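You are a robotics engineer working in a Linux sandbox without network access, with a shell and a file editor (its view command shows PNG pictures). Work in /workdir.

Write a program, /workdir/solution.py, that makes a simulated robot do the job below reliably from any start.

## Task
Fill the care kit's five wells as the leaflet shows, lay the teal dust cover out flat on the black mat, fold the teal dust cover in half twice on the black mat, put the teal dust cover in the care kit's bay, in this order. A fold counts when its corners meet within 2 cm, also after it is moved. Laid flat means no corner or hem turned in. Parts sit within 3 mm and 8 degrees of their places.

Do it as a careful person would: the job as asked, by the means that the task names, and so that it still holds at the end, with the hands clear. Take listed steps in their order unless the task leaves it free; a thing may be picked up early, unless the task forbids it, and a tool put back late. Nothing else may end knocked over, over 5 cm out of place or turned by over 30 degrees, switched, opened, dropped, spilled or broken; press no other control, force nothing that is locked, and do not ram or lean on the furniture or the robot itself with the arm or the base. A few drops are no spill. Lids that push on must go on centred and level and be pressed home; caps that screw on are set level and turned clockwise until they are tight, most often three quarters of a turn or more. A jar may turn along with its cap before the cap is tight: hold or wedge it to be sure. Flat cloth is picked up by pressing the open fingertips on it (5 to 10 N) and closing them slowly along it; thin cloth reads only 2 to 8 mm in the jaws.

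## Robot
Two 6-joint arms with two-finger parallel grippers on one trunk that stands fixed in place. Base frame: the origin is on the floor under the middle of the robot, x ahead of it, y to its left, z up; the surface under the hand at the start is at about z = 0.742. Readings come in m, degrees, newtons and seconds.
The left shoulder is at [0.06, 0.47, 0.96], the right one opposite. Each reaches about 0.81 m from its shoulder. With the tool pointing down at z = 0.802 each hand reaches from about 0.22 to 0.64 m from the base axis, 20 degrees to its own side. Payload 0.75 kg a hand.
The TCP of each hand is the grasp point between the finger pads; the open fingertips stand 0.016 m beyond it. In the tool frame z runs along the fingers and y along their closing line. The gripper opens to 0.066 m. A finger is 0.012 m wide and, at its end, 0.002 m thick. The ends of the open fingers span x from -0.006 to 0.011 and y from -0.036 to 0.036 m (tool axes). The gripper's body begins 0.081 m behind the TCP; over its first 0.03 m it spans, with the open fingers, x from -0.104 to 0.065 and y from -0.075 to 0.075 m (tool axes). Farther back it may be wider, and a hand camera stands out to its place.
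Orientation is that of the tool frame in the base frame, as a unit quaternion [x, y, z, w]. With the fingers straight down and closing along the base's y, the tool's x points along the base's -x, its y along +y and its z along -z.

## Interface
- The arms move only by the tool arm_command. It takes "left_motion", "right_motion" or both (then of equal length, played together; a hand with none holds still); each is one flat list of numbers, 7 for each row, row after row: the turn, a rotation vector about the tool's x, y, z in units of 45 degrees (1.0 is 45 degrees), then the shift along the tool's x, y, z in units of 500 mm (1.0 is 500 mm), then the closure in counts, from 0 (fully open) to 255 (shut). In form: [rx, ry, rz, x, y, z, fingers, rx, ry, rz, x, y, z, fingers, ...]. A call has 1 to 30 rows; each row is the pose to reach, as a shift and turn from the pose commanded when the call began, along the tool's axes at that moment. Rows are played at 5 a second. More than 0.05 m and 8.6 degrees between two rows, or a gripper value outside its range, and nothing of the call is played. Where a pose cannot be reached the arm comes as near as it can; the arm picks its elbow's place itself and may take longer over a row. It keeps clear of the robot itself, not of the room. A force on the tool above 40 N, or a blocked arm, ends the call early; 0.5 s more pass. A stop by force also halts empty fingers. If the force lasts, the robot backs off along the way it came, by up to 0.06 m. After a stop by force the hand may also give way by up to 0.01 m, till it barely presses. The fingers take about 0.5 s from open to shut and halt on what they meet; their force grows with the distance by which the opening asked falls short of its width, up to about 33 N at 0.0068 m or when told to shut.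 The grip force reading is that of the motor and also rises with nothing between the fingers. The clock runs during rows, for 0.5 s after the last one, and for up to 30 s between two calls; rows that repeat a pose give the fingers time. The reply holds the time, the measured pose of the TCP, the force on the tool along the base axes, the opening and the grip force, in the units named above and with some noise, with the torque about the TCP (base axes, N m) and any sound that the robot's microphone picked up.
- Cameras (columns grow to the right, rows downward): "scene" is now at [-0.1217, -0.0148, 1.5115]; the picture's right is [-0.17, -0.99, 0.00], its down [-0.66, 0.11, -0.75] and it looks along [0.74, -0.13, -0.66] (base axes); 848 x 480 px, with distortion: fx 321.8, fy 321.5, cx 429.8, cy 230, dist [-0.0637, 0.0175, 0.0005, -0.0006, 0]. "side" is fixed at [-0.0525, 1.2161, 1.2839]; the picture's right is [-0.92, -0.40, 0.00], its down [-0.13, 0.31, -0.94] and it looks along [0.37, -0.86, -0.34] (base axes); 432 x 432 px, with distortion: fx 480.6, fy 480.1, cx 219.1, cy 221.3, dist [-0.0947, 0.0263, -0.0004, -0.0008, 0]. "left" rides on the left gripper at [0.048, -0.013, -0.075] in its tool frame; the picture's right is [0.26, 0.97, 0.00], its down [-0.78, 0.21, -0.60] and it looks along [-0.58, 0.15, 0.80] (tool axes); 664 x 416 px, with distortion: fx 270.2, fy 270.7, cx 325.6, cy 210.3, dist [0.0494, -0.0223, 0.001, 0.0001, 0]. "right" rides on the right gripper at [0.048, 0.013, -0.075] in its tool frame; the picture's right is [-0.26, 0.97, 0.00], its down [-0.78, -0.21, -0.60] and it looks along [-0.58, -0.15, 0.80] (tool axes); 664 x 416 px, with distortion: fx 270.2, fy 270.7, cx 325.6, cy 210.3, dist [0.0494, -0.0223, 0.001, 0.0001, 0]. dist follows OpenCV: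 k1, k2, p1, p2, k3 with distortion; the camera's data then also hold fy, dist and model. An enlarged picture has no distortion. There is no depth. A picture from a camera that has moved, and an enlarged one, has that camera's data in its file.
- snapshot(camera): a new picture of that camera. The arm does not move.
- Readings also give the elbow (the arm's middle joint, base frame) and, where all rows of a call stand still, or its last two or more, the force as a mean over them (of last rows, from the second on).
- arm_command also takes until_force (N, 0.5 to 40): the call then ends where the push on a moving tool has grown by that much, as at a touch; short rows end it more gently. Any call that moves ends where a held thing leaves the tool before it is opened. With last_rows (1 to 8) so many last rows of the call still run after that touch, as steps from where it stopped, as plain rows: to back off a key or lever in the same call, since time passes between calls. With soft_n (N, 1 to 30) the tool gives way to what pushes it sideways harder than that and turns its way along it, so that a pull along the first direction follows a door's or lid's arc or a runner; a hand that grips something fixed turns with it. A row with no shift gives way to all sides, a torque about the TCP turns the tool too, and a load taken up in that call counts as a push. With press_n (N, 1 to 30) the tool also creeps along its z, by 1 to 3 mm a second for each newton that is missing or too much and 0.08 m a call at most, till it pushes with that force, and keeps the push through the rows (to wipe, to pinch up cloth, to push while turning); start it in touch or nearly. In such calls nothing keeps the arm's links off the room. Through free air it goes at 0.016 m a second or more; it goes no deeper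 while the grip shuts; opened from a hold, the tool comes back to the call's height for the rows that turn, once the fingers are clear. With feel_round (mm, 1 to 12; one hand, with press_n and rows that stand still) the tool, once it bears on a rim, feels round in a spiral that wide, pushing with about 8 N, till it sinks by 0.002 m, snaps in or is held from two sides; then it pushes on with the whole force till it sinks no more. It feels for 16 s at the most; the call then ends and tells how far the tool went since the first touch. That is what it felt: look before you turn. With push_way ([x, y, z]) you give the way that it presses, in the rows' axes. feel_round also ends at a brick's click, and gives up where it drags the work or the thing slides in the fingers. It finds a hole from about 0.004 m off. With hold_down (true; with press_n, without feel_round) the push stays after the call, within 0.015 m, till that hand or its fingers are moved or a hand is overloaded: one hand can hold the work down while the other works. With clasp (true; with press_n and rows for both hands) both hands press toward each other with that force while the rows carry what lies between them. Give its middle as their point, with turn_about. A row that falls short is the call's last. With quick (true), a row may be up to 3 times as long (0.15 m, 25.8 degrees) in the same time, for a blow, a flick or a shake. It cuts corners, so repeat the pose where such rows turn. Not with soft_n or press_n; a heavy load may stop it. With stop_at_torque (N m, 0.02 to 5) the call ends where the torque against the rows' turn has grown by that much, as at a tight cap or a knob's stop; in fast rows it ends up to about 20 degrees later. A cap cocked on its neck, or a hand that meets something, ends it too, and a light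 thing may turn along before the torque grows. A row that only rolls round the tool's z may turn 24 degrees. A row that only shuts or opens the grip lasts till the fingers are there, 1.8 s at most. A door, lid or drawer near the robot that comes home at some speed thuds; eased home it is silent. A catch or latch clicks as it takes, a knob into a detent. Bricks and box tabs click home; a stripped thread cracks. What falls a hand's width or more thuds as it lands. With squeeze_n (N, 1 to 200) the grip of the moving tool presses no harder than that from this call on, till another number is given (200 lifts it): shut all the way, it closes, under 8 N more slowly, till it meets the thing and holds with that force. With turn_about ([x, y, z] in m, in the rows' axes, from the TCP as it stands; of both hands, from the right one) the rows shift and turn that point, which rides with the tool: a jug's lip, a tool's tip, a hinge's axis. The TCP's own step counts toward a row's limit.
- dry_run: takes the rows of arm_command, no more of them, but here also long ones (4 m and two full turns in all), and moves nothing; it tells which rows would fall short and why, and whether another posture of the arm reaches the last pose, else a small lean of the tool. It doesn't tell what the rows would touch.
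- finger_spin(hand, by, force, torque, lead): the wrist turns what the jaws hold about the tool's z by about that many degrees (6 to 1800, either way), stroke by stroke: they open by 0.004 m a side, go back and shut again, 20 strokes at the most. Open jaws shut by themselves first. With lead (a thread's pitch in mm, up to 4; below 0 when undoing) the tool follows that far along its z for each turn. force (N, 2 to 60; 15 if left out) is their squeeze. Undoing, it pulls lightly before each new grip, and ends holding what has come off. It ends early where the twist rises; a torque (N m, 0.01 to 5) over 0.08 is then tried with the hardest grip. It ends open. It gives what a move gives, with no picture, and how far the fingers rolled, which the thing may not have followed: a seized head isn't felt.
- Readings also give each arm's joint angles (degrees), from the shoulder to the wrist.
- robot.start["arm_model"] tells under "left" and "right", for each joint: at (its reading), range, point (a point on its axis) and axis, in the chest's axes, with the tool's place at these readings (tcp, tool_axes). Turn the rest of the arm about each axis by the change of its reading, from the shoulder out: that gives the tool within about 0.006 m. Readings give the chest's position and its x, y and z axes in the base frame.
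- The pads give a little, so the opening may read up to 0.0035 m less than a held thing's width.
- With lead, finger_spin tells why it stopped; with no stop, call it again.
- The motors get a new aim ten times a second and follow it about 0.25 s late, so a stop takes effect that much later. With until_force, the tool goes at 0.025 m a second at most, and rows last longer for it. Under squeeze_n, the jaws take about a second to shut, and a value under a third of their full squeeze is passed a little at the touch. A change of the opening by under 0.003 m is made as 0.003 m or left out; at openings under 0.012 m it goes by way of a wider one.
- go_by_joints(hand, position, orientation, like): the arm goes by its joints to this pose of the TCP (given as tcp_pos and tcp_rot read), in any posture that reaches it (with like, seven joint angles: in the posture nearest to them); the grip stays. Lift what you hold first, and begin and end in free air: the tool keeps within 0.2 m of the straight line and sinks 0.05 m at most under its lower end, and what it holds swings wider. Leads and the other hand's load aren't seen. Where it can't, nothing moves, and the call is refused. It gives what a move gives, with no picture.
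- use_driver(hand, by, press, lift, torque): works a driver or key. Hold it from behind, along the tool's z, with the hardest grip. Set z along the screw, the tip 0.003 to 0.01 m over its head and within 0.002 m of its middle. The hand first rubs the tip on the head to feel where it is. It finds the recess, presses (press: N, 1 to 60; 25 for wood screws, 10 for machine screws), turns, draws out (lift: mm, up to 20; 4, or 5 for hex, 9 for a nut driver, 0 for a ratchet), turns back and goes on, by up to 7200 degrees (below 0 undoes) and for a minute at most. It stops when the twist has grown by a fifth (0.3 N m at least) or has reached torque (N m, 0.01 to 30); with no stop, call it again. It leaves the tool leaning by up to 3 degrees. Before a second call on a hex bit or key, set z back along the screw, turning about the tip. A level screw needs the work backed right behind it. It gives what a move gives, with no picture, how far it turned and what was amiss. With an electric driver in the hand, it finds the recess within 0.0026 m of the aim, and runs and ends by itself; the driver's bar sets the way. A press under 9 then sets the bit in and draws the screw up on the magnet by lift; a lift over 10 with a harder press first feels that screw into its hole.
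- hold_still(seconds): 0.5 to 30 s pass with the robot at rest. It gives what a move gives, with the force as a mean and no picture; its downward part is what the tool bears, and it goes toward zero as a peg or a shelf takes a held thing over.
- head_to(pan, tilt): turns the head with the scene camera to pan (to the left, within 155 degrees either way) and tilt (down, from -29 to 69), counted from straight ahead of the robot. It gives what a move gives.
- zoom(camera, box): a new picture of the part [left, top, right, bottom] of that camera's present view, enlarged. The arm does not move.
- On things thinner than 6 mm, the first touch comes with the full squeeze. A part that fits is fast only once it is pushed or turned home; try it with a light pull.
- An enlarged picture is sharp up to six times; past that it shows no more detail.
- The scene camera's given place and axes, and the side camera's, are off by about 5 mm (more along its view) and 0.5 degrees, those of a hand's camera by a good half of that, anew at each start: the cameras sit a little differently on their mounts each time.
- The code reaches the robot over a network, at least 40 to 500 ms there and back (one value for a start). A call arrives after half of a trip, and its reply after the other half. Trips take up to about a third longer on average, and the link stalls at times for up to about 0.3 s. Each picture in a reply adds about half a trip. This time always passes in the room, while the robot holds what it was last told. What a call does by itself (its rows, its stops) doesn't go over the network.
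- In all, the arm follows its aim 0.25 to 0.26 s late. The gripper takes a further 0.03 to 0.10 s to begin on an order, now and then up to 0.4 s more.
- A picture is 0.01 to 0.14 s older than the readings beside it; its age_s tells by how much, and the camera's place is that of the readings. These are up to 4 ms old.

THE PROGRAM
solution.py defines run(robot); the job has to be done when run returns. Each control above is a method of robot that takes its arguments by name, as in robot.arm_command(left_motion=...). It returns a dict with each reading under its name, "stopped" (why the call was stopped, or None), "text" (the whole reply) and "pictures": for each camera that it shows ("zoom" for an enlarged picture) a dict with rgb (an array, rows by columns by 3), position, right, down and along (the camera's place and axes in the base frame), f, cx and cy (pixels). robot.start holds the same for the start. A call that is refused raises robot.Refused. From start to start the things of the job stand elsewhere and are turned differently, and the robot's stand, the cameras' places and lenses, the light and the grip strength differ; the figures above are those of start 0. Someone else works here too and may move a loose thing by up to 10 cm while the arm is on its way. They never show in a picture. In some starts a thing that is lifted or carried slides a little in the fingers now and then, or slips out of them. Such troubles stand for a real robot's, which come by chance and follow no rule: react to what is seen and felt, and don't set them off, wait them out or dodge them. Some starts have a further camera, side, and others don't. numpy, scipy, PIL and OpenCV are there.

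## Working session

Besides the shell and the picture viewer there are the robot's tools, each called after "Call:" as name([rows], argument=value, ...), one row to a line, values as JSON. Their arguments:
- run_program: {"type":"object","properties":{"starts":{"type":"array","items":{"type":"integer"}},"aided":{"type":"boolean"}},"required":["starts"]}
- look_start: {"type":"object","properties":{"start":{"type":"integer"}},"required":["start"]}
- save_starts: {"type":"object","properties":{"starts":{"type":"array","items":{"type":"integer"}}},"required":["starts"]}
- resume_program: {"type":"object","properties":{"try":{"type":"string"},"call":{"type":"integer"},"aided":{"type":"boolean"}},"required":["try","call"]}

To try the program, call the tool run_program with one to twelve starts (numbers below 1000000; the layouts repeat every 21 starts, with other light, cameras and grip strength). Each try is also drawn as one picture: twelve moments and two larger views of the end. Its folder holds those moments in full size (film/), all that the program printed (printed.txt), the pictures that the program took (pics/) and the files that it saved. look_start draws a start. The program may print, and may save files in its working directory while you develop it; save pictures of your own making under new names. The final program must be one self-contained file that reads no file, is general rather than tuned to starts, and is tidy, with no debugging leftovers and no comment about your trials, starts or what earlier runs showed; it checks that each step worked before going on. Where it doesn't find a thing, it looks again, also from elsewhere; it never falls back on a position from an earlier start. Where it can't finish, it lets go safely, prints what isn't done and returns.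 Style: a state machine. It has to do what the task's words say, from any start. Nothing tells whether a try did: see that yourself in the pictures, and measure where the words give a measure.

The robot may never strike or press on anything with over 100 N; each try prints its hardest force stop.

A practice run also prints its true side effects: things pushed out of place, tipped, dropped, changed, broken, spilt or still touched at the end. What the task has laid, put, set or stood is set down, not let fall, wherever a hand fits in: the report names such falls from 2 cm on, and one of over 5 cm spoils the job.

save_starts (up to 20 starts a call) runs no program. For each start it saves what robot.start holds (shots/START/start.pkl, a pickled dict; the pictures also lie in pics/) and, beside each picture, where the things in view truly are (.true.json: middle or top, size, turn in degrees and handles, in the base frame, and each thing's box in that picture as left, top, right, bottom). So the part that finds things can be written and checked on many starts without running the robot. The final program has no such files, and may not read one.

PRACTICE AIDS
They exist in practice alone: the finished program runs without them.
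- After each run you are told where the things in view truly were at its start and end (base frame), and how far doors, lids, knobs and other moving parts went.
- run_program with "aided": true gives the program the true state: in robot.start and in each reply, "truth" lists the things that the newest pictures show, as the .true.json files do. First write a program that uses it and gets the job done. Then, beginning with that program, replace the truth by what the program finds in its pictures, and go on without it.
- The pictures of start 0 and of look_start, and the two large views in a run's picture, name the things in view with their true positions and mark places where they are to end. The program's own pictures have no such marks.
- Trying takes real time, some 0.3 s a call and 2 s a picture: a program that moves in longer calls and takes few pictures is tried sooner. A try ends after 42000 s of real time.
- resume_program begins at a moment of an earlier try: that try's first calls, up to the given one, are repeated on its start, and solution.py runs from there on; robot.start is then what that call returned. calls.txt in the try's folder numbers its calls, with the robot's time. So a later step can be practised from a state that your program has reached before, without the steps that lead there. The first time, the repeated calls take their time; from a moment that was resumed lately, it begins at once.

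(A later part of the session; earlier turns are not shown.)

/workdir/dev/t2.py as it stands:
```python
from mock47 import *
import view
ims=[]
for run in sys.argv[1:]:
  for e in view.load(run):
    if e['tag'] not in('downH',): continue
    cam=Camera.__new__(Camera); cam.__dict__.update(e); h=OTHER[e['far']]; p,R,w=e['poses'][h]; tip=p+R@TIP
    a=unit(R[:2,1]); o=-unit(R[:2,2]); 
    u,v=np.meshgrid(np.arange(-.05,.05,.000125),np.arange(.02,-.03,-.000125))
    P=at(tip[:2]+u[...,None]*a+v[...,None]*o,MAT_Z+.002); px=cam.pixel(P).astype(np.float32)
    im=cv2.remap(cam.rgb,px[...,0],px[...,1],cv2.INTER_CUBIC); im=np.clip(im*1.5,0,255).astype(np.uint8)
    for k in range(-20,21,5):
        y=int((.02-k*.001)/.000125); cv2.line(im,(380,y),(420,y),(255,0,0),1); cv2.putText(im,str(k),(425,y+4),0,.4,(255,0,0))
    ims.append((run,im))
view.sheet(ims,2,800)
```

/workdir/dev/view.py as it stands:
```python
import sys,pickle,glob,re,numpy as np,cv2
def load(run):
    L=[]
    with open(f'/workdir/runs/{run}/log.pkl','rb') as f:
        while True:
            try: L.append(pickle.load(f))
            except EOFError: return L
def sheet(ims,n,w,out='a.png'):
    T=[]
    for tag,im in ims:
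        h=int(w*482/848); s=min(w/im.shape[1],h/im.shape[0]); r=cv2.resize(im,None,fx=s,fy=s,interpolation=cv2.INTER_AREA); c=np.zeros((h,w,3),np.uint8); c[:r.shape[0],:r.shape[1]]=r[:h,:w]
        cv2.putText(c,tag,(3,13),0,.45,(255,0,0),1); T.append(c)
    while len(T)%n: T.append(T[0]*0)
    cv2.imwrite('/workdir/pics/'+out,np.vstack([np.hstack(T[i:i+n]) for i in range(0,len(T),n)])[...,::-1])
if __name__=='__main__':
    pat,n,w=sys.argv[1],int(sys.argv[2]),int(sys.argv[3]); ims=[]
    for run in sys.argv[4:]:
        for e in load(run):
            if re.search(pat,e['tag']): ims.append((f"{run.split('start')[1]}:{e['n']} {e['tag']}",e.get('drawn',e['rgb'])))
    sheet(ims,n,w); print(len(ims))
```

Call:
run_program(starts=[0,1,3,4,5,6,8,9,10,11,13,14], aided=true)

```text
start 0: the program ran to its end; ended at 678 s after 281 calls; force stops 0; side effects: kit cover is still touched; picture: runs/120_start0/film.png
truly, at the start (base frame, m): small grease tub middle [0.309, 0.429, 0.764], turned 64.0 degrees; oil dropper bottle middle [0.455, 0.404, 0.789], turned -153.0 degrees; spare tap tube middle [0.472, 0.466, 0.784], turned -106.0 degrees; push grease gun middle [0.605, 0.455, 0.789], turned 47.0 degrees; fuse vial middle [0.557, 0.459, 0.768], turned -100.0 degrees; teal dust cover middle [0.506, 0.051, 0.767], its own corners [[0.529, 0.1, 0.743], [0.612, 0.043, 0.744], [0.464, 0.088, 0.779], [0.361, 0.024, 0.743]], 18% lying open; black mat top [0.48, 0.12, 0.742], turned -90.0 degrees; care kit's bay top [0.515, -0.275, 0.744], turned -90.0 degrees; care kit case middle [0.482, -0.275, 0.757], turned -90.0 degrees
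truly, at the end (base frame, m): small grease tub middle [0.328, 0.593, 0.764], turned 65.0 degrees; oil dropper bottle middle [0.457, 0.579, 0.789], turned -146.0 degrees; spare tap tube middle [0.502, 0.632, 0.751], turned -2.0 degrees; push grease gun middle [0.635, 0.613, 0.753], turned -22.0 degrees; fuse vial middle [0.568, 0.54, 0.748], turned 164.0 degrees; teal dust cover middle [0.442, 0.126, 0.749], its own corners [[0.284, 0.32, 0.797], [0.561, 0.338, 0.762], [0.507, -0.029, 0.743], [0.328, -0.09, 0.778]], 88% lying open; black mat top [0.48, 0.12, 0.742], turned -90.0 degrees; care kit's bay top [0.516, -0.278, 0.744], turned -90.0 degrees; care kit case middle [0.483, -0.278, 0.757], turned -90.0 degrees

start 1: the program ran to its end; ended at 739 s after 334 calls; force stops 0; side effects: kit cover is still touched; picture: runs/120_start1/film.png
truly, at the start (base frame, m): small grease tub middle [0.551, 0.331, 0.765], turned -171.0 degrees; oil dropper bottle middle [0.507, 0.396, 0.789], turned 150.0 degrees; spare tap tube middle [0.313, 0.494, 0.784], turned -66.0 degrees; push grease gun middle [0.388, 0.386, 0.789], turned -175.0 degrees; fuse vial middle [0.573, 0.502, 0.768], turned -5.0 degrees; teal dust cover middle [0.497, 0.06, 0.762], its own corners [[0.512, 0.115, 0.743], [0.608, 0.097, 0.743], [0.414, 0.062, 0.754], [0.345, 0.026, 0.743]], 21% lying open; black mat top [0.48, 0.07, 0.742], turned -90.0 degrees; care kit's bay top [0.515, -0.325, 0.744], turned -90.0 degrees; care kit case middle [0.482, -0.325, 0.757], turned -90.0 degrees
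truly, at the end (base frame, m): small grease tub middle [0.548, 0.545, 0.764], turned -160.0 degrees; oil dropper bottle middle [0.483, 0.544, 0.789], turned 8.0 degrees; spare tap tube middle [0.313, 0.494, 0.784], turned -66.0 degrees; push grease gun middle [0.45, 0.527, 0.754], turned -149.0 degrees; fuse vial middle [0.597, 0.538, 0.748], turned -31.0 degrees; teal dust cover middle [0.436, 0.041, 0.754], its own corners [[0.439, 0.116, 0.744], [0.311, 0.027, 0.743], [0.301, 0.002, 0.743], [0.328, 0.116, 0.749]], 30% lying open; black mat top [0.48, 0.07, 0.742], turned -90.0 degrees; care kit's bay top [0.515, -0.325, 0.744], turned -90.0 degrees; care kit case middle [0.482, -0.325, 0.757], turned -90.0 degrees; care kit leaflet middle [0.819, 0.191, 0.873], turned -93.0 degrees

start 3: the program ran to its end; ended at 666 s after 292 calls; force stops 0; side effects: kit gun on the floor; picture: runs/120_start3/film.png
truly, at the start (base frame, m): small grease tub middle [0.44, 0.466, 0.764], turned 74.0 degrees; oil dropper bottle middle [0.327, 0.223, 0.789], turned 61.0 degrees; spare tap tube middle [0.359, 0.294, 0.784], turned -77.0 degrees; push grease gun middle [0.532, 0.251, 0.789], turned 36.0 degrees; fuse vial middle [0.407, 0.275, 0.768], turned -98.0 degrees; teal dust cover middle [0.46, -0.152, 0.767], its own corners [[0.502, -0.112, 0.743], [0.579, -0.156, 0.743], [0.43, -0.1, 0.767], [0.304, -0.143, 0.743]], 20% lying open; black mat top [0.48, -0.08, 0.742], turned -90.0 degrees; care kit's bay top [0.515, -0.475, 0.744], turned -90.0 degrees
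truly, at the end (base frame, m): small grease tub middle [0.44, 0.466, 0.764], turned 74.0 degrees; oil dropper bottle middle [0.331, 0.371, 0.789], turned 50.0 degrees; spare tap tube middle [0.353, 0.407, 0.751], turned 12.0 degrees; push grease gun middle [0.465, 0.036, 0.014], turned -134.0 degrees; fuse vial middle [0.409, 0.339, 0.748], turned -179.0 degrees; teal dust cover middle [0.461, -0.062, 0.743], its own corners [[0.281, -0.261, 0.743], [0.594, -0.289, 0.749], [0.642, 0.132, 0.744], [0.337, 0.172, 0.751]], 99% lying open; black mat top [0.48, -0.08, 0.742], turned -90.0 degrees; care kit's bay top [0.516, -0.478, 0.744], turned -90.0 degrees; care kit case middle [0.483, -0.478, 0.757], turned -90.0 degrees; care kit leaflet middle [0.795, 0.004, 0.873], turned -91.0 degrees

start 4: the program ran to its end; ended at 671 s after 240 calls; force stops 0; side effects: kit cover is still touched; picture: runs/120_start4/film.png
truly, at the start (base frame, m): small grease tub middle [0.618, 0.352, 0.764], turned -72.0 degrees; oil dropper bottle middle [0.356, 0.219, 0.789], turned 28.0 degrees; spare tap tube middle [0.398, 0.281, 0.784], turned -112.0 degrees; push grease gun middle [0.501, 0.252, 0.789], turned -107.0 degrees; fuse vial middle [0.628, 0.201, 0.768], turned 5.0 degrees; teal dust cover middle [0.516, -0.122, 0.766], its own corners [[0.553, -0.078, 0.743], [0.619, -0.152, 0.745], [0.474, -0.091, 0.777], [0.375, -0.097, 0.743]], 18% lying open; black mat top [0.48, -0.08, 0.742], turned -90.0 degrees; care kit's bay top [0.515, -0.475, 0.744], turned -90.0 degrees
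truly, at the end (base frame, m): small grease tub middle [0.619, 0.398, 0.764], turned -82.0 degrees; oil dropper bottle middle [0.354, 0.374, 0.789], turned 29.0 degrees; spare tap tube middle [0.394, 0.424, 0.751], turned -176.0 degrees; push grease gun middle [0.508, 0.421, 0.754], turned 171.0 degrees; fuse vial middle [0.636, 0.245, 0.748], turned -12.0 degrees; teal dust cover middle [0.475, -0.069, 0.748], its own corners [[0.624, -0.271, 0.751], [0.324, -0.261, 0.792], [0.361, 0.135, 0.798], [0.636, 0.127, 0.743]], 89% lying open; black mat top [0.48, -0.08, 0.742], turned -90.0 degrees; care kit's bay top [0.515, -0.477, 0.744], turned -90.0 degrees; care kit case middle [0.482, -0.477, 0.757], turned -90.0 degrees

start 5: the program ran to its end; ended at 655 s after 285 calls; force stops 0; side effects: none; picture: runs/120_start5/film.png
truly, at the start (base frame, m): small grease tub middle [0.421, 0.277, 0.764], turned -158.0 degrees; oil dropper bottle middle [0.341, 0.247, 0.789], turned -169.0 degrees; spare tap tube middle [0.401, 0.357, 0.784], turned -85.0 degrees; push grease gun middle [0.429, 0.191, 0.789], turned 27.0 degrees; fuse vial middle [0.29, 0.202, 0.768], turned -23.0 degrees; teal dust cover middle [0.522, -0.07, 0.766], its own corners [[0.559, -0.017, 0.743], [0.627, -0.089, 0.743], [0.496, -0.043, 0.797], [0.359, -0.088, 0.743]], 21% lying open; black mat top [0.48, -0.08, 0.742], turned -90.0 degrees; care kit's bay top [0.515, -0.475, 0.744], turned -90.0 degrees; care kit case middle [0.482, -0.475, 0.757], turned -90.0 degrees
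truly, at the end (base frame, m): small grease tub middle [0.424, 0.423, 0.764], turned -135.0 degrees; oil dropper bottle middle [0.343, 0.377, 0.789], turned -175.0 degrees; spare tap tube middle [0.389, 0.38, 0.784], turned -70.0 degrees; push grease gun middle [0.468, 0.393, 0.754], turned 140.0 degrees; fuse vial middle [0.301, 0.252, 0.748], turned -14.0 degrees; teal dust cover middle [0.471, -0.102, 0.748], its own corners [[0.29, 0.057, 0.743], [0.559, 0.13, 0.748], [0.446, -0.237, 0.744], [0.437, -0.233, 0.743]], 61% lying open; black mat top [0.48, -0.08, 0.742], turned -90.0 degrees; care kit's bay top [0.515, -0.476, 0.744], turned -90.0 degrees; care kit case middle [0.482, -0.476, 0.757], turned -90.0 degrees; care kit leaflet middle [0.817, -0.07, 0.873], turned -93.0 degrees

start 6: the program ran to its end; ended at 662 s after 266 calls; force stops 0; side effects: kit cover is still touched; picture: runs/120_start6/film.png
truly, at the start (base frame, m): small grease tub middle [0.476, 0.448, 0.764], turned -158.0 degrees; oil dropper bottle middle [0.375, 0.445, 0.789], turned -63.0 degrees; spare tap tube middle [0.349, 0.532, 0.784], turned -112.0 degrees; push grease gun middle [0.523, 0.556, 0.789], turned 86.0 degrees; fuse vial middle [0.319, 0.467, 0.768], turned -177.0 degrees; teal dust cover middle [0.497, 0.111, 0.766], its own corners [[0.535, 0.154, 0.743], [0.608, 0.08, 0.745], [0.532, 0.127, 0.809], [0.351, 0.154, 0.743]], 18% lying open; black mat top [0.48, 0.12, 0.742], turned -90.0 degrees; care kit's bay top [0.515, -0.275, 0.744], turned -90.0 degrees; care kit case middle [0.482, -0.275, 0.757], turned -90.0 degrees
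truly, at the end (base frame, m): small grease tub middle [0.478, 0.596, 0.764], turned -157.0 degrees; oil dropper bottle middle [0.393, 0.636, 0.757], turned 3.0 degrees; spare tap tube middle [0.341, 0.585, 0.751], turned 172.0 degrees; push grease gun middle [0.523, 0.556, 0.789], turned 86.0 degrees; fuse vial middle [0.315, 0.52, 0.748], turned -176.0 degrees; teal dust cover middle [0.507, -0.103, 0.79], its own corners [[0.387, -0.153, 0.776], [0.519, -0.298, 0.96], [0.403, -0.054, 0.743], [0.448, 0.088, 0.745]], 37% lying open; black mat top [0.48, 0.12, 0.742], turned -90.0 degrees; care kit's bay top [0.515, -0.275, 0.744], turned -90.0 degrees; care kit case middle [0.482, -0.275, 0.757], turned -90.0 degrees

start 8: the program ran to its end; ended at 667 s after 267 calls; force stops 0; side effects: none; picture: runs/120_start8/film.png
truly, at the start (base frame, m): small grease tub middle [0.52, 0.424, 0.764], turned 115.0 degrees; oil dropper bottle middle [0.527, 0.607, 0.789], turned 139.0 degrees; spare tap tube middle [0.408, 0.506, 0.784], turned -101.0 degrees; push grease gun middle [0.63, 0.427, 0.789], turned -6.0 degrees; fuse vial middle [0.553, 0.512, 0.768], turned 47.0 degrees; teal dust cover middle [0.485, 0.129, 0.768], its own corners [[0.519, 0.183, 0.743], [0.6, 0.113, 0.743], [0.461, 0.187, 0.775], [0.324, 0.165, 0.743]], 23% lying open; black mat top [0.48, 0.12, 0.742], turned -90.0 degrees; care kit's bay top [0.515, -0.275, 0.744], turned -90.0 degrees; care kit case middle [0.482, -0.275, 0.757], turned -90.0 degrees
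truly, at the end (base frame, m): small grease tub middle [0.518, 0.596, 0.764], turned 112.0 degrees; oil dropper bottle middle [0.531, 0.634, 0.789], turned 131.0 degrees; spare tap tube middle [0.512, 0.697, 0.751], turned -133.0 degrees; push grease gun middle [0.618, 0.623, 0.753], turned 10.0 degrees; fuse vial middle [0.604, 0.58, 0.748], turned 11.0 degrees; teal dust cover middle [0.5, 0.192, 0.746], its own corners [[0.568, -0.068, 0.75], [0.357, 0.09, 0.757], [0.584, 0.415, 0.741], [0.345, 0.269, 0.743]], 55% lying open; black mat top [0.48, 0.12, 0.742], turned -90.0 degrees; care kit's bay top [0.515, -0.275, 0.744], turned -90.0 degrees; care kit case middle [0.482, -0.275, 0.757], turned -90.0 degrees; care kit leaflet middle [0.848, 0.223, 0.873], turned -100.0 degrees

start 9: the program ran to its end; ended at 663 s after 266 calls; force stops 0; side effects: kit cover is still touched; picture: runs/120_start9/film.png
truly, at the start (base frame, m): small grease tub middle [0.562, 0.521, 0.764], turned -133.0 degrees; oil dropper bottle middle [0.638, 0.433, 0.789], turned -114.0 degrees; spare tap tube middle [0.364, 0.471, 0.784], turned -114.0 degrees; push grease gun middle [0.297, 0.509, 0.789], turned -42.0 degrees; fuse vial middle [0.58, 0.452, 0.768], turned -174.0 degrees; teal dust cover middle [0.523, 0.168, 0.766], its own corners [[0.565, 0.214, 0.743], [0.634, 0.138, 0.743], [0.53, 0.21, 0.81], [0.359, 0.206, 0.743]], 21% lying open; black mat top [0.48, 0.12, 0.742], turned -90.0 degrees; care kit's bay top [0.515, -0.275, 0.744], turned -90.0 degrees; care kit case middle [0.482, -0.275, 0.757], turned -90.0 degrees
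truly, at the end (base frame, m): small grease tub middle [0.566, 0.598, 0.764], turned -133.0 degrees; oil dropper bottle middle [0.64, 0.581, 0.789], turned -125.0 degrees; spare tap tube middle [0.351, 0.59, 0.751], turned -29.0 degrees; push grease gun middle [0.303, 0.585, 0.753], turned 4.0 degrees; fuse vial middle [0.584, 0.498, 0.748], turned 175.0 degrees; teal dust cover middle [0.479, 0.214, 0.786], its own corners [[0.519, 0.363, 0.971], [0.501, 0.271, 0.743], [0.41, 0.032, 0.766], [0.488, 0.09, 0.764]], 27% lying open; black mat top [0.48, 0.12, 0.742], turned -90.0 degrees; care kit's bay top [0.516, -0.278, 0.744], turned -90.0 degrees; care kit case middle [0.483, -0.278, 0.757], turned -90.0 degrees; care kit leaflet middle [0.832, 0.254, 0.873], turned -101.0 degrees

start 10: the program ran to its end; ended at 665 s after 269 calls; force stops 0; side effects: kit cover is still touched; picture: runs/120_start10/film.png
truly, at the start (base frame, m): small grease tub middle [0.395, 0.421, 0.764], turned -59.0 degrees; oil dropper bottle middle [0.548, 0.208, 0.789], turned -84.0 degrees; spare tap tube middle [0.321, 0.266, 0.784], turned -54.0 degrees; push grease gun middle [0.402, 0.249, 0.789], turned 126.0 degrees; fuse vial middle [0.3, 0.203, 0.768], turned -14.0 degrees; teal dust cover middle [0.534, -0.094, 0.767], its own corners [[0.539, -0.053, 0.748], [0.649, -0.088, 0.743], [0.49, -0.056, 0.779], [0.368, -0.116, 0.743]], 20% lying open; black mat top [0.48, -0.08, 0.742], turned -90.0 degrees; care kit's bay top [0.515, -0.475, 0.744], turned -90.0 degrees; care kit case middle [0.482, -0.475, 0.757], turned -90.0 degrees
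truly, at the end (base frame, m): small grease tub middle [0.395, 0.425, 0.764], turned -59.0 degrees; oil dropper bottle middle [0.553, 0.372, 0.789], turned -98.0 degrees; spare tap tube middle [0.336, 0.404, 0.75], turned 141.0 degrees; push grease gun middle [0.406, 0.389, 0.79], turned 136.0 degrees; fuse vial middle [0.274, 0.315, 0.748], turned -31.0 degrees; teal dust cover middle [0.429, -0.196, 0.794], its own corners [[0.522, -0.314, 0.949], [0.439, -0.26, 0.752], [0.315, 0.026, 0.754], [0.469, -0.09, 0.757]], 29% lying open; black mat top [0.48, -0.08, 0.742], turned -90.0 degrees; care kit's bay top [0.516, -0.478, 0.744], turned -90.0 degrees; care kit case middle [0.483, -0.477, 0.757], turned -90.0 degrees

start 11: the program ran to its end; ended at 669 s after 275 calls; force stops 0; side effects: kit cover is still touched; picture: runs/120_start11/film.png
truly, at the start (base frame, m): small grease tub middle [0.707, 0.328, 0.764], turned -119.0 degrees; oil dropper bottle middle [0.485, 0.231, 0.789], turned -80.0 degrees; spare tap tube middle [0.289, 0.318, 0.784], turned -93.0 degrees; push grease gun middle [0.511, 0.304, 0.789], turned 8.0 degrees; fuse vial middle [0.359, 0.369, 0.768], turned -63.0 degrees; teal dust cover middle [0.508, -0.102, 0.765], its own corners [[0.541, -0.051, 0.743], [0.619, -0.117, 0.745], [0.497, -0.064, 0.794], [0.35, -0.084, 0.743]], 20% lying open; black mat top [0.48, -0.08, 0.742], turned -90.0 degrees; care kit's bay top [0.515, -0.475, 0.744], turned -90.0 degrees
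truly, at the end (base frame, m): small grease tub middle [0.711, 0.348, 0.764], turned -129.0 degrees; oil dropper bottle middle [0.487, 0.436, 0.757], turned -4.0 degrees; spare tap tube middle [0.3, 0.39, 0.751], turned 146.0 degrees; push grease gun middle [0.532, 0.426, 0.754], turned -174.0 degrees; fuse vial middle [0.359, 0.369, 0.768], turned -63.0 degrees; teal dust cover middle [0.462, 0.134, 0.79], its own corners [[0.458, 0.232, 0.748], [0.518, 0.312, 0.965], [0.466, 0.059, 0.743], [0.407, -0.101, 0.778]], 45% lying open; black mat top [0.48, -0.08, 0.742], turned -90.0 degrees; care kit's bay top [0.516, -0.479, 0.744], turned -90.0 degrees; care kit case middle [0.483, -0.479, 0.757], turned -90.0 degrees

start 13: the program ran to its end; ended at 666 s after 287 calls; force stops 0; side effects: kit cover is still touched; picture: runs/120_start13/film.png
truly, at the start (base frame, m): small grease tub middle [0.448, 0.451, 0.764], turned -99.0 degrees; oil dropper bottle middle [0.595, 0.437, 0.789], turned -134.0 degrees; spare tap tube middle [0.376, 0.465, 0.784], turned -88.0 degrees; push grease gun middle [0.296, 0.527, 0.789], turned -120.0 degrees; fuse vial middle [0.546, 0.397, 0.768], turned -160.0 degrees; teal dust cover middle [0.494, 0.182, 0.765], its own corners [[0.528, 0.222, 0.743], [0.587, 0.145, 0.747], [0.503, 0.224, 0.805], [0.339, 0.209, 0.743]], 19% lying open; black mat top [0.48, 0.12, 0.742], turned -90.0 degrees; care kit's bay top [0.515, -0.275, 0.744], turned -90.0 degrees; care kit case middle [0.482, -0.275, 0.757], turned -90.0 degrees
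truly, at the end (base frame, m): small grease tub middle [0.445, 0.592, 0.764], turned -93.0 degrees; oil dropper bottle middle [0.591, 0.579, 0.789], turned -132.0 degrees; spare tap tube middle [0.545, 0.763, 0.751], turned -129.0 degrees; push grease gun middle [0.326, 0.62, 0.754], turned 153.0 degrees; fuse vial middle [0.545, 0.562, 0.748], turned 24.0 degrees; teal dust cover middle [0.526, 0.165, 0.76], its own corners [[0.575, 0.367, 0.763], [0.574, 0.37, 0.75], [0.39, 0.001, 0.748], [0.445, -0.013, 0.789]], 38% lying open; black mat top [0.48, 0.12, 0.742], turned -90.0 degrees; care kit's bay top [0.515, -0.277, 0.744], turned -90.0 degrees; care kit leaflet middle [0.825, 0.293, 0.873], turned -77.0 degrees; care kit case middle [0.482, -0.276, 0.757], turned -90.0 degrees

start 14: the program ran to its end; ended at 676 s after 264 calls; force stops 0; side effects: none; picture: runs/120_start14/film.png
truly, at the start (base frame, m): small grease tub middle [0.394, 0.257, 0.764], turned 177.0 degrees; oil dropper bottle middle [0.665, 0.22, 0.789], turned -61.0 degrees; spare tap tube middle [0.486, 0.221, 0.784], turned -85.0 degrees; push grease gun middle [0.539, 0.243, 0.789], turned 66.0 degrees; fuse vial middle [0.558, 0.312, 0.768], turned 82.0 degrees; teal dust cover middle [0.496, -0.122, 0.766], its own corners [[0.515, -0.067, 0.743], [0.603, -0.107, 0.743], [0.464, -0.082, 0.784], [0.334, -0.15, 0.743]], 21% lying open; black mat top [0.48, -0.08, 0.742], turned -90.0 degrees; care kit's bay top [0.515, -0.475, 0.744], turned -90.0 degrees; care kit case middle [0.482, -0.475, 0.757], turned -90.0 degrees
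truly, at the end (base frame, m): small grease tub middle [0.401, 0.392, 0.764], turned -169.0 degrees; oil dropper bottle middle [0.721, 0.373, 0.757], turned -60.0 degrees; spare tap tube middle [0.517, 0.405, 0.751], turned -20.0 degrees; push grease gun middle [0.446, 0.395, 0.753], turned 150.0 degrees; fuse vial middle [0.552, 0.424, 0.748], turned -1.0 degrees; teal dust cover middle [0.473, -0.079, 0.745], its own corners [[0.576, 0.137, 0.747], [0.335, 0.131, 0.748], [0.332, -0.3, 0.748], [0.59, -0.273, 0.745]], 84% lying open; black mat top [0.48, -0.08, 0.742], turned -90.0 degrees; care kit's bay top [0.515, -0.475, 0.744], turned -90.0 degrees; care kit case middle [0.482, -0.475, 0.757], turned -90.0 degrees; care kit leaflet middle [0.845, 0.021, 0.873], turned -89.0 degrees
```

```bash
cd /workdir/runs; for s in 0 1 3 4 5 6 8 9 10 11 13 14; do echo "=== $s"; grep -E "^F (CYCLE|undrawn|hanging2|draped|mat|bay|spine)|TROUBLE|SLIP|Traceback" 120_start$s/out.txt | cut -c1-130 | sed 's/tip \[.*//' | tr '\n' '@' | sed 's/@F spine *w/ w/g' | tr '@' '\n'; done
```

```text
=== 0
F CYCLE (8, 0.046)
F undrawn  out [-26, -11, -17, -3] along [204, 203, -185, -198]
F hanging2 ridge-wise [-3, -9, -4, -7] cross [9, 8, -17, 2] z [38, 22, 46, 25] [1.9, 2.1]
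F draped   [[4, 2, 7], [-10, 4, 5], [12, -8, 1], [-6, 2, 1]] GAP 25 plan 25 top 35  w 3.2 
F mat      [[8, -1, 7], [-10, 4, 6], [9, -6, 1], [-7, 3, 1]] GAP 22 plan 22 top 34  w 8.2 
F bay      [[18, -10, 3], [-11, 7, 11], [5, -2, 3], [-11, 5, 3]] GAP 35 plan 34 top 31 from bay [-68, 101]
F CYCLE (8, 0.062)
=== 1
F CYCLE (8, 0.062)
F undrawn  out [-19, -21, 1, -16] along [195, 212, -182, -218]
F hanging2 ridge-wise [-34, -143, 9, -174] cross [7, 19, -1, 9] z [41, -8, 50, -14] [1.9, 1.7]
F draped   [[19, -60, 2], [-25, 38, 7], [32, -91, 1], [-27, 113, 1]] GAP 212 plan 212 top 37  w 1.9 
F mat      [[20, -61, 2], [-26, 39, 7], [33, -91, 1], [-27, 113, 1]] GAP 213 plan 213 top 35  w 2.2  w 2.2  w 1.9 
TROUBLE the fingers do not get hold of the whole packet
F CYCLE (8, 0.046)
F undrawn  out [-9, -14, -15, -15] along [195, 217, -200, -218]
F hanging2 ridge-wise [-2, -114, -14, -156] cross [12, 16, 5, -39] z [40, -11, 39, 1] [2.2, 1.9]
F draped   [[-2, -77, 1], [-42, 33, 6], [-5, -52, 1], [49, 96, 2]] GAP 179 plan 179 top 45  w 2.2 
F mat      [[4, -77, 1], [-44, 30, 7], [-4, -51, 1], [44, 97, 2]] GAP 179 plan 179 top 44  w 1.9  w 1.9  w 1.9 
TROUBLE the fingers do not get hold of the whole packet
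=== 3
F CYCLE (8, 0.046)
F undrawn  out [-7, -7, -19, -10] along [198, 205, -204, -206]
F hanging2 ridge-wise [2, -1, -1, 4] cross [12, 9, -10, 3] z [41, 33, 41, 34] [1.8, 3.9]
F draped   [[7, -2, 1], [-3, -3, 1], [-1, 0, 13], [-3, 5, 6]] GAP 14 plan 12 top 27  w 3.5 
F mat      [[5, -2, 1], [-6, -3, 1], [6, 1, 13], [-5, 4, 5]] GAP 18 plan 13 top 19  w 3.7 
F bay      [[0, -1, 3], [-7, -4, 3], [13, 3, 16], [-7, 2, 10]] GAP 25 plan 21 top 23 from bay [58, 94]
F CYCLE (8, 0.062)
=== 4
F CYCLE (8, 0.062)
F undrawn  out [-12, -11, -24, -1] along [198, 213, -197, -191]
F hanging2 ridge-wise [-25, -20, -36, -12] cross [-5, -15, -14, -13] z [40, 19, 44, 48] [1.9, 4.3]
F draped   [[5, 4, 3], [-18, -2, 1], [3, -13, 6], [10, 11, 4]] GAP 31 plan 30 top 33  w 3.8 
F mat      [[8, 4, 2], [-20, -1, 1], [4, -12, 6], [8, 9, 4]] GAP 30 plan 30 top 37  w 5.7 
F bay      [[-7, 1, 9], [-16, -5, 26], [12, -5, 10], [11, 8, 7]] GAP 35 plan 29 top 41 from bay [26, 100]
F CYCLE (8, 0.046)
=== 5
F CYCLE (8, 0.046)
F undrawn  out [-8, -6, -15, -11] along [202, 203, -198, -205]
F hanging2 ridge-wise [6, 1, 2, 9] cross [5, -8, -15, -9] z [43, 40, 43, 35] [1.8, 3.2]
F draped   [[6, 0, 3], [-4, -2, 5], [1, -1, 12], [-4, 3, 11]] GAP 13 plan 10 top 30  w 3.8 
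F mat      [[4, 1, 4], [-4, -2, 6], [5, -1, 12], [-5, 2, 12]] GAP 12 plan 10 top 16  w 3.8 
F bay      [[-1, 1, 7], [-5, -3, 15], [13, 4, 17], [-7, -3, 21]] GAP 21 plan 21 top 24 from bay [45, 101]
F CYCLE (8, 0.062)
=== 6
F CYCLE (8, 0.046)
F undrawn  out [-8, -18, -13, -16] along [200, 219, -200, -218]
F hanging2 ridge-wise [4, -94, -11, -92] cross [12, 17, -2, -62] z [36, -10, 37, 1] [1.9, 2.0]
F draped   [[16, -50, 1], [-13, 10, 3], [18, -20, 7], [-21, 60, 1]] GAP 117 plan 117 top 30  w 2.3 
F mat      [[23, -52, 1], [-14, 10, 1], [18, -21, 4], [-27, 62, 1]] GAP 124 plan 124 top 30  w 1.9  w 2.0  w 2.1 
TROUBLE the fingers do not get hold of the whole packet
F CYCLE (8, 0.062)
=== 8
F CYCLE (8, 0.062)
F undrawn  out [-14, -24, -12, -27] along [187, 214, -189, -215]
F hanging2 ridge-wise [-14, -110, -18, -101] cross [24, 20, -17, -29] z [51, -9, 43, -1] [2.8, 1.5]
F draped   [[15, -53, 3], [-40, 46, 1], [7, -45, 1], [18, 52, 1]] GAP 113 plan 113 top 39  w 0.0 
F mat      [[14, -54, 3], [-38, 48, 1], [4, -45, 1], [20, 50, 1]] GAP 115 plan 115 top 43  w 0.0  w 0.0  w 1.5 
TROUBLE the fingers do not get hold of the whole packet
F CYCLE (8, 0.046)
=== 9
F CYCLE (8, 0.062)
F undrawn  out [-12, -5, -5, -14] along [200, 200, -191, -203]
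F hanging2 ridge-wise [-6, 7, 4, -8] cross [17, 5, 3, 8] z [37, 32, 52, 37] [1.8, 4.0]
F draped   [[-5, 10, 12], [-6, -6, 7], [15, -8, 3], [-4, 4, 6]] GAP 29 plan 27 top 29  w 4.0 
F mat      [[3, 7, 11], [-9, -4, 7], [12, -7, 3], [-6, 5, 6]] GAP 22 plan 22 top 28  w 2.9 
F bay      [[5, 4, 14], [-7, -6, 11], [9, -4, 5], [-7, 5, 10]] GAP 19 plan 18 top 30 from bay [-104, 83]
F CYCLE (8, 0.046)
=== 10
F CYCLE (8, 0.046)
F undrawn  out [-6, -7, -18, -11] along [197, 204, -204, -204]
F hanging2 ridge-wise [-5, -6, -9, 6] cross [20, 2, -4, 4] z [38, 33, 34, 32] [2.0, 2.7]
F draped   [[4, -6, 1], [-1, -2, 3], [-2, 0, 6], [-1, 8, 5]] GAP 16 plan 15 top 24  w 5.1 
F mat      [[5, -6, 1], [-1, -2, 3], [-3, -1, 6], [-1, 8, 5]] GAP 16 plan 15 top 18  w 5.1 
F bay      [[1, -5, 3], [-1, -3, 5], [0, 0, 9], [1, 7, 6]] GAP 12 plan 12 top 25 from bay [81, 96]
F CYCLE (8, 0.062)
=== 11
F CYCLE (8, 0.062)
F undrawn  out [-19, -3, 3, 0] along [193, 189, -178, -185]
F hanging2 ridge-wise [-3, -20, -9, -2] cross [26, 9, 0, 6] z [54, 35, 57, 51] [2.4, 3.1]
F draped   [[0, 2, 1], [-13, -15, 4], [7, 7, 7], [5, 6, 6]] GAP 30 plan 30 top 33  w 4.1 
F mat      [[1, 1, 1], [-14, -16, 4], [8, 8, 7], [5, 7, 6]] GAP 33 plan 32 top 24  w 2.9 
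F bay      [[-13, 2, 3], [-16, -20, 27], [22, 12, 5], [6, 6, 10]] GAP 54 plan 49 top 27 from bay [45, 93]
F CYCLE (8, 0.046)
=== 13
F CYCLE (8, 0.062)
F undrawn  out [-22, -18, -4, 0] along [197, 206, -183, -192]
F hanging2 ridge-wise [-5, -7, -20, 19] cross [27, 7, -12, 16] z [44, 36, 47, 56] [2.1, 2.9]
F draped   [[-1, 1, 10], [-10, 2, 1], [2, 19, 1], [8, -22, 3]] GAP 42 plan 42 top 41  w 2.9 
F mat      [[7, -2, 9], [-12, 2, 1], [-1, 21, 1], [6, -20, 2]] GAP 42 plan 42 top 32  w 4.7 
F bay      [[21, -10, 11], [-9, 1, 6], [-11, 25, 3], [0, -17, 3]] GAP 48 plan 47 top 41 from bay [-96, 82]
F CYCLE (8, 0.046)
=== 14
F CYCLE (8, 0.046)
TROUBLE the hems of the first fold do not lie as they should
F CYCLE (8, 0.062)
SLIP the load slipped out of the fingers
```

```bash
cd /workdir/dev; ls -l --time-style=full-iso ../runs/120_start0/{solution.py,film.png} ../solution.py ../runs/120_start14/film.png
python3 view.py '^top|^close|^mat' 6 330 120_start{0,3,4,5,9,10,11,13}; for s in 0 1 6 8 9 13 3 5 10; do echo $s $(grep -E "downH|shutH|^F bared" ../runs/120_start$s/out.txt | sed 's/.*bare \[/b[/; s/bank.*//; s/  */ /g' | tr '\n' ' '); done
```

```text
-rw-r--r-- 1 agent agent 1488881 1970-01-01 00:00:00.000000000 +0000 ../runs/120_start0/film.png
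-rw-r--r-- 1 agent agent  147061 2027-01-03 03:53:17.604107709 +0000 ../runs/120_start0/solution.py
-rw-r--r-- 1 agent agent 1489407 1970-01-01 00:00:00.000000000 +0000 ../runs/120_start14/film.png
-rw-r--r-- 1 agent agent  147061 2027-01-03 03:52:23.098793941 +0000 ../solution.py
24
0 b[14, 14] b[13, 14] downH off [0, 1, 1] w 45.6 shutH off [0, 1, 2] w 9.0
1 b[0, 0] downH off [1, -1, -1] w 29.0 b[8, 8] b[8, 9] downH off [0, 1, 2] w 62.4 shutH off [3, -1, 2] w 1.7 b[0, 0] downH off [0, -2, -1] w 29.0 b[8, 7] b[8, 7] downH off [0, 1, 2] w 45.4 shutH off [3, -3, 1] w 2.2
6 b[0, 0] downH off [0, -2, 0] w 28.4 b[6, 6] b[8, 7] b[8, 7] downH off [1, 1, 3] w 45.3 shutH off [1, 1, 3] w 2.1
8 b[0, 0] downH off [0, 0, -1] w 30.4 b[5, 5] b[8, 8] b[8, 8] downH off [0, 2, 3] w 60.8 shutH off [1, 0, 2] w 1.5
9 b[0, 0] downH off [-1, -1, -1] w 29.2 b[5, 4] b[8, 7] b[7, 7] downH off [0, 1, 1] w 61.2 shutH off [0, 1, 2] w 7.6
13 b[0, 0] downH off [-1, -1, -2] w 29.1 b[7, 7] b[8, 7] downH off [0, 0, 1] w 60.6 shutH off [0, 0, 1] w 7.0
3 b[0, 0] downH off [-1, 2, -2] w 29.0 b[4, 4] b[6, 7] b[7, 8] downH off [0, 0, -1] w 44.6 shutH off [-1, 0, 0] w 4.6
5 b[0, 0] downH off [-1, 1, -3] w 28.7 b[8, 8] b[7, 7] downH off [-1, 0, -1] w 44.4 shutH off [0, 0, 0] w 3.5
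10 b[0, 0] downH off [0, 2, -1] w 28.6 b[7, 6] b[7, 7] downH off [-1, 0, 0] w 45.6 shutH off [0, 0, 1] w 2.7
```

View /workdir/pics/a.png

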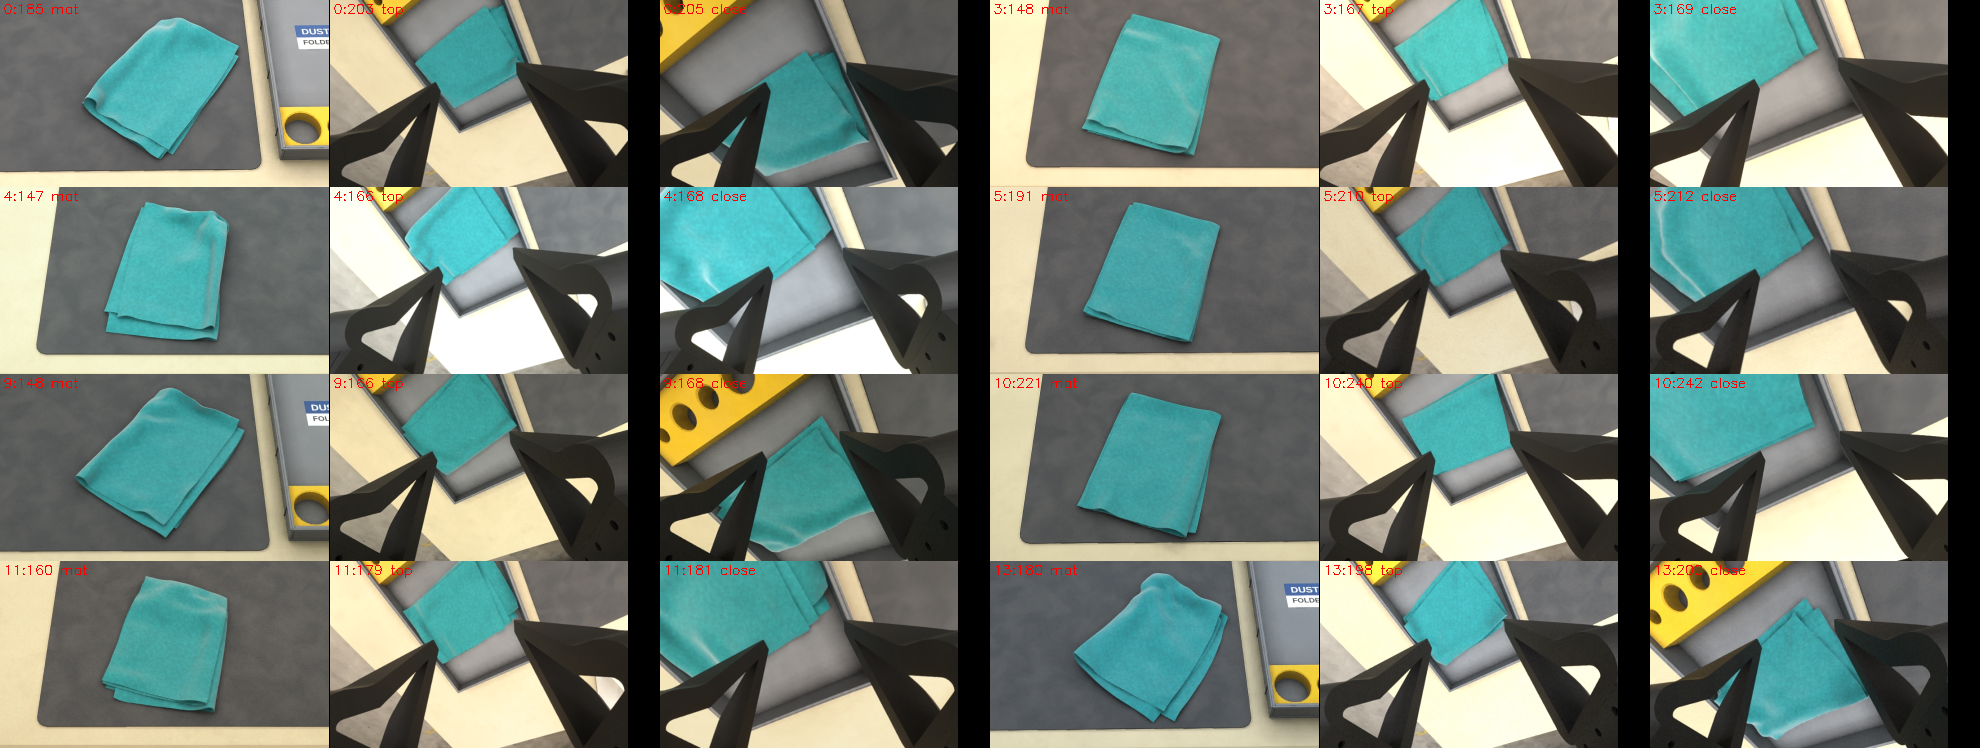

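```bash
cd /workdir/dev; sed -i "s#view.sheet(ims,2,800)#view.sheet(ims,3,660,'b.png')#; s/if e\['tag'\] not in('downH',): continue/if e['tag'] not in('downH',) or e['poses'][OTHER[e['far']]][2]<.04: continue/" t2.py; python3 t2.py 120_start{0,1,6,8,9,13,3,5,10,11,4} | tail -1
```

```text
(no output)
```

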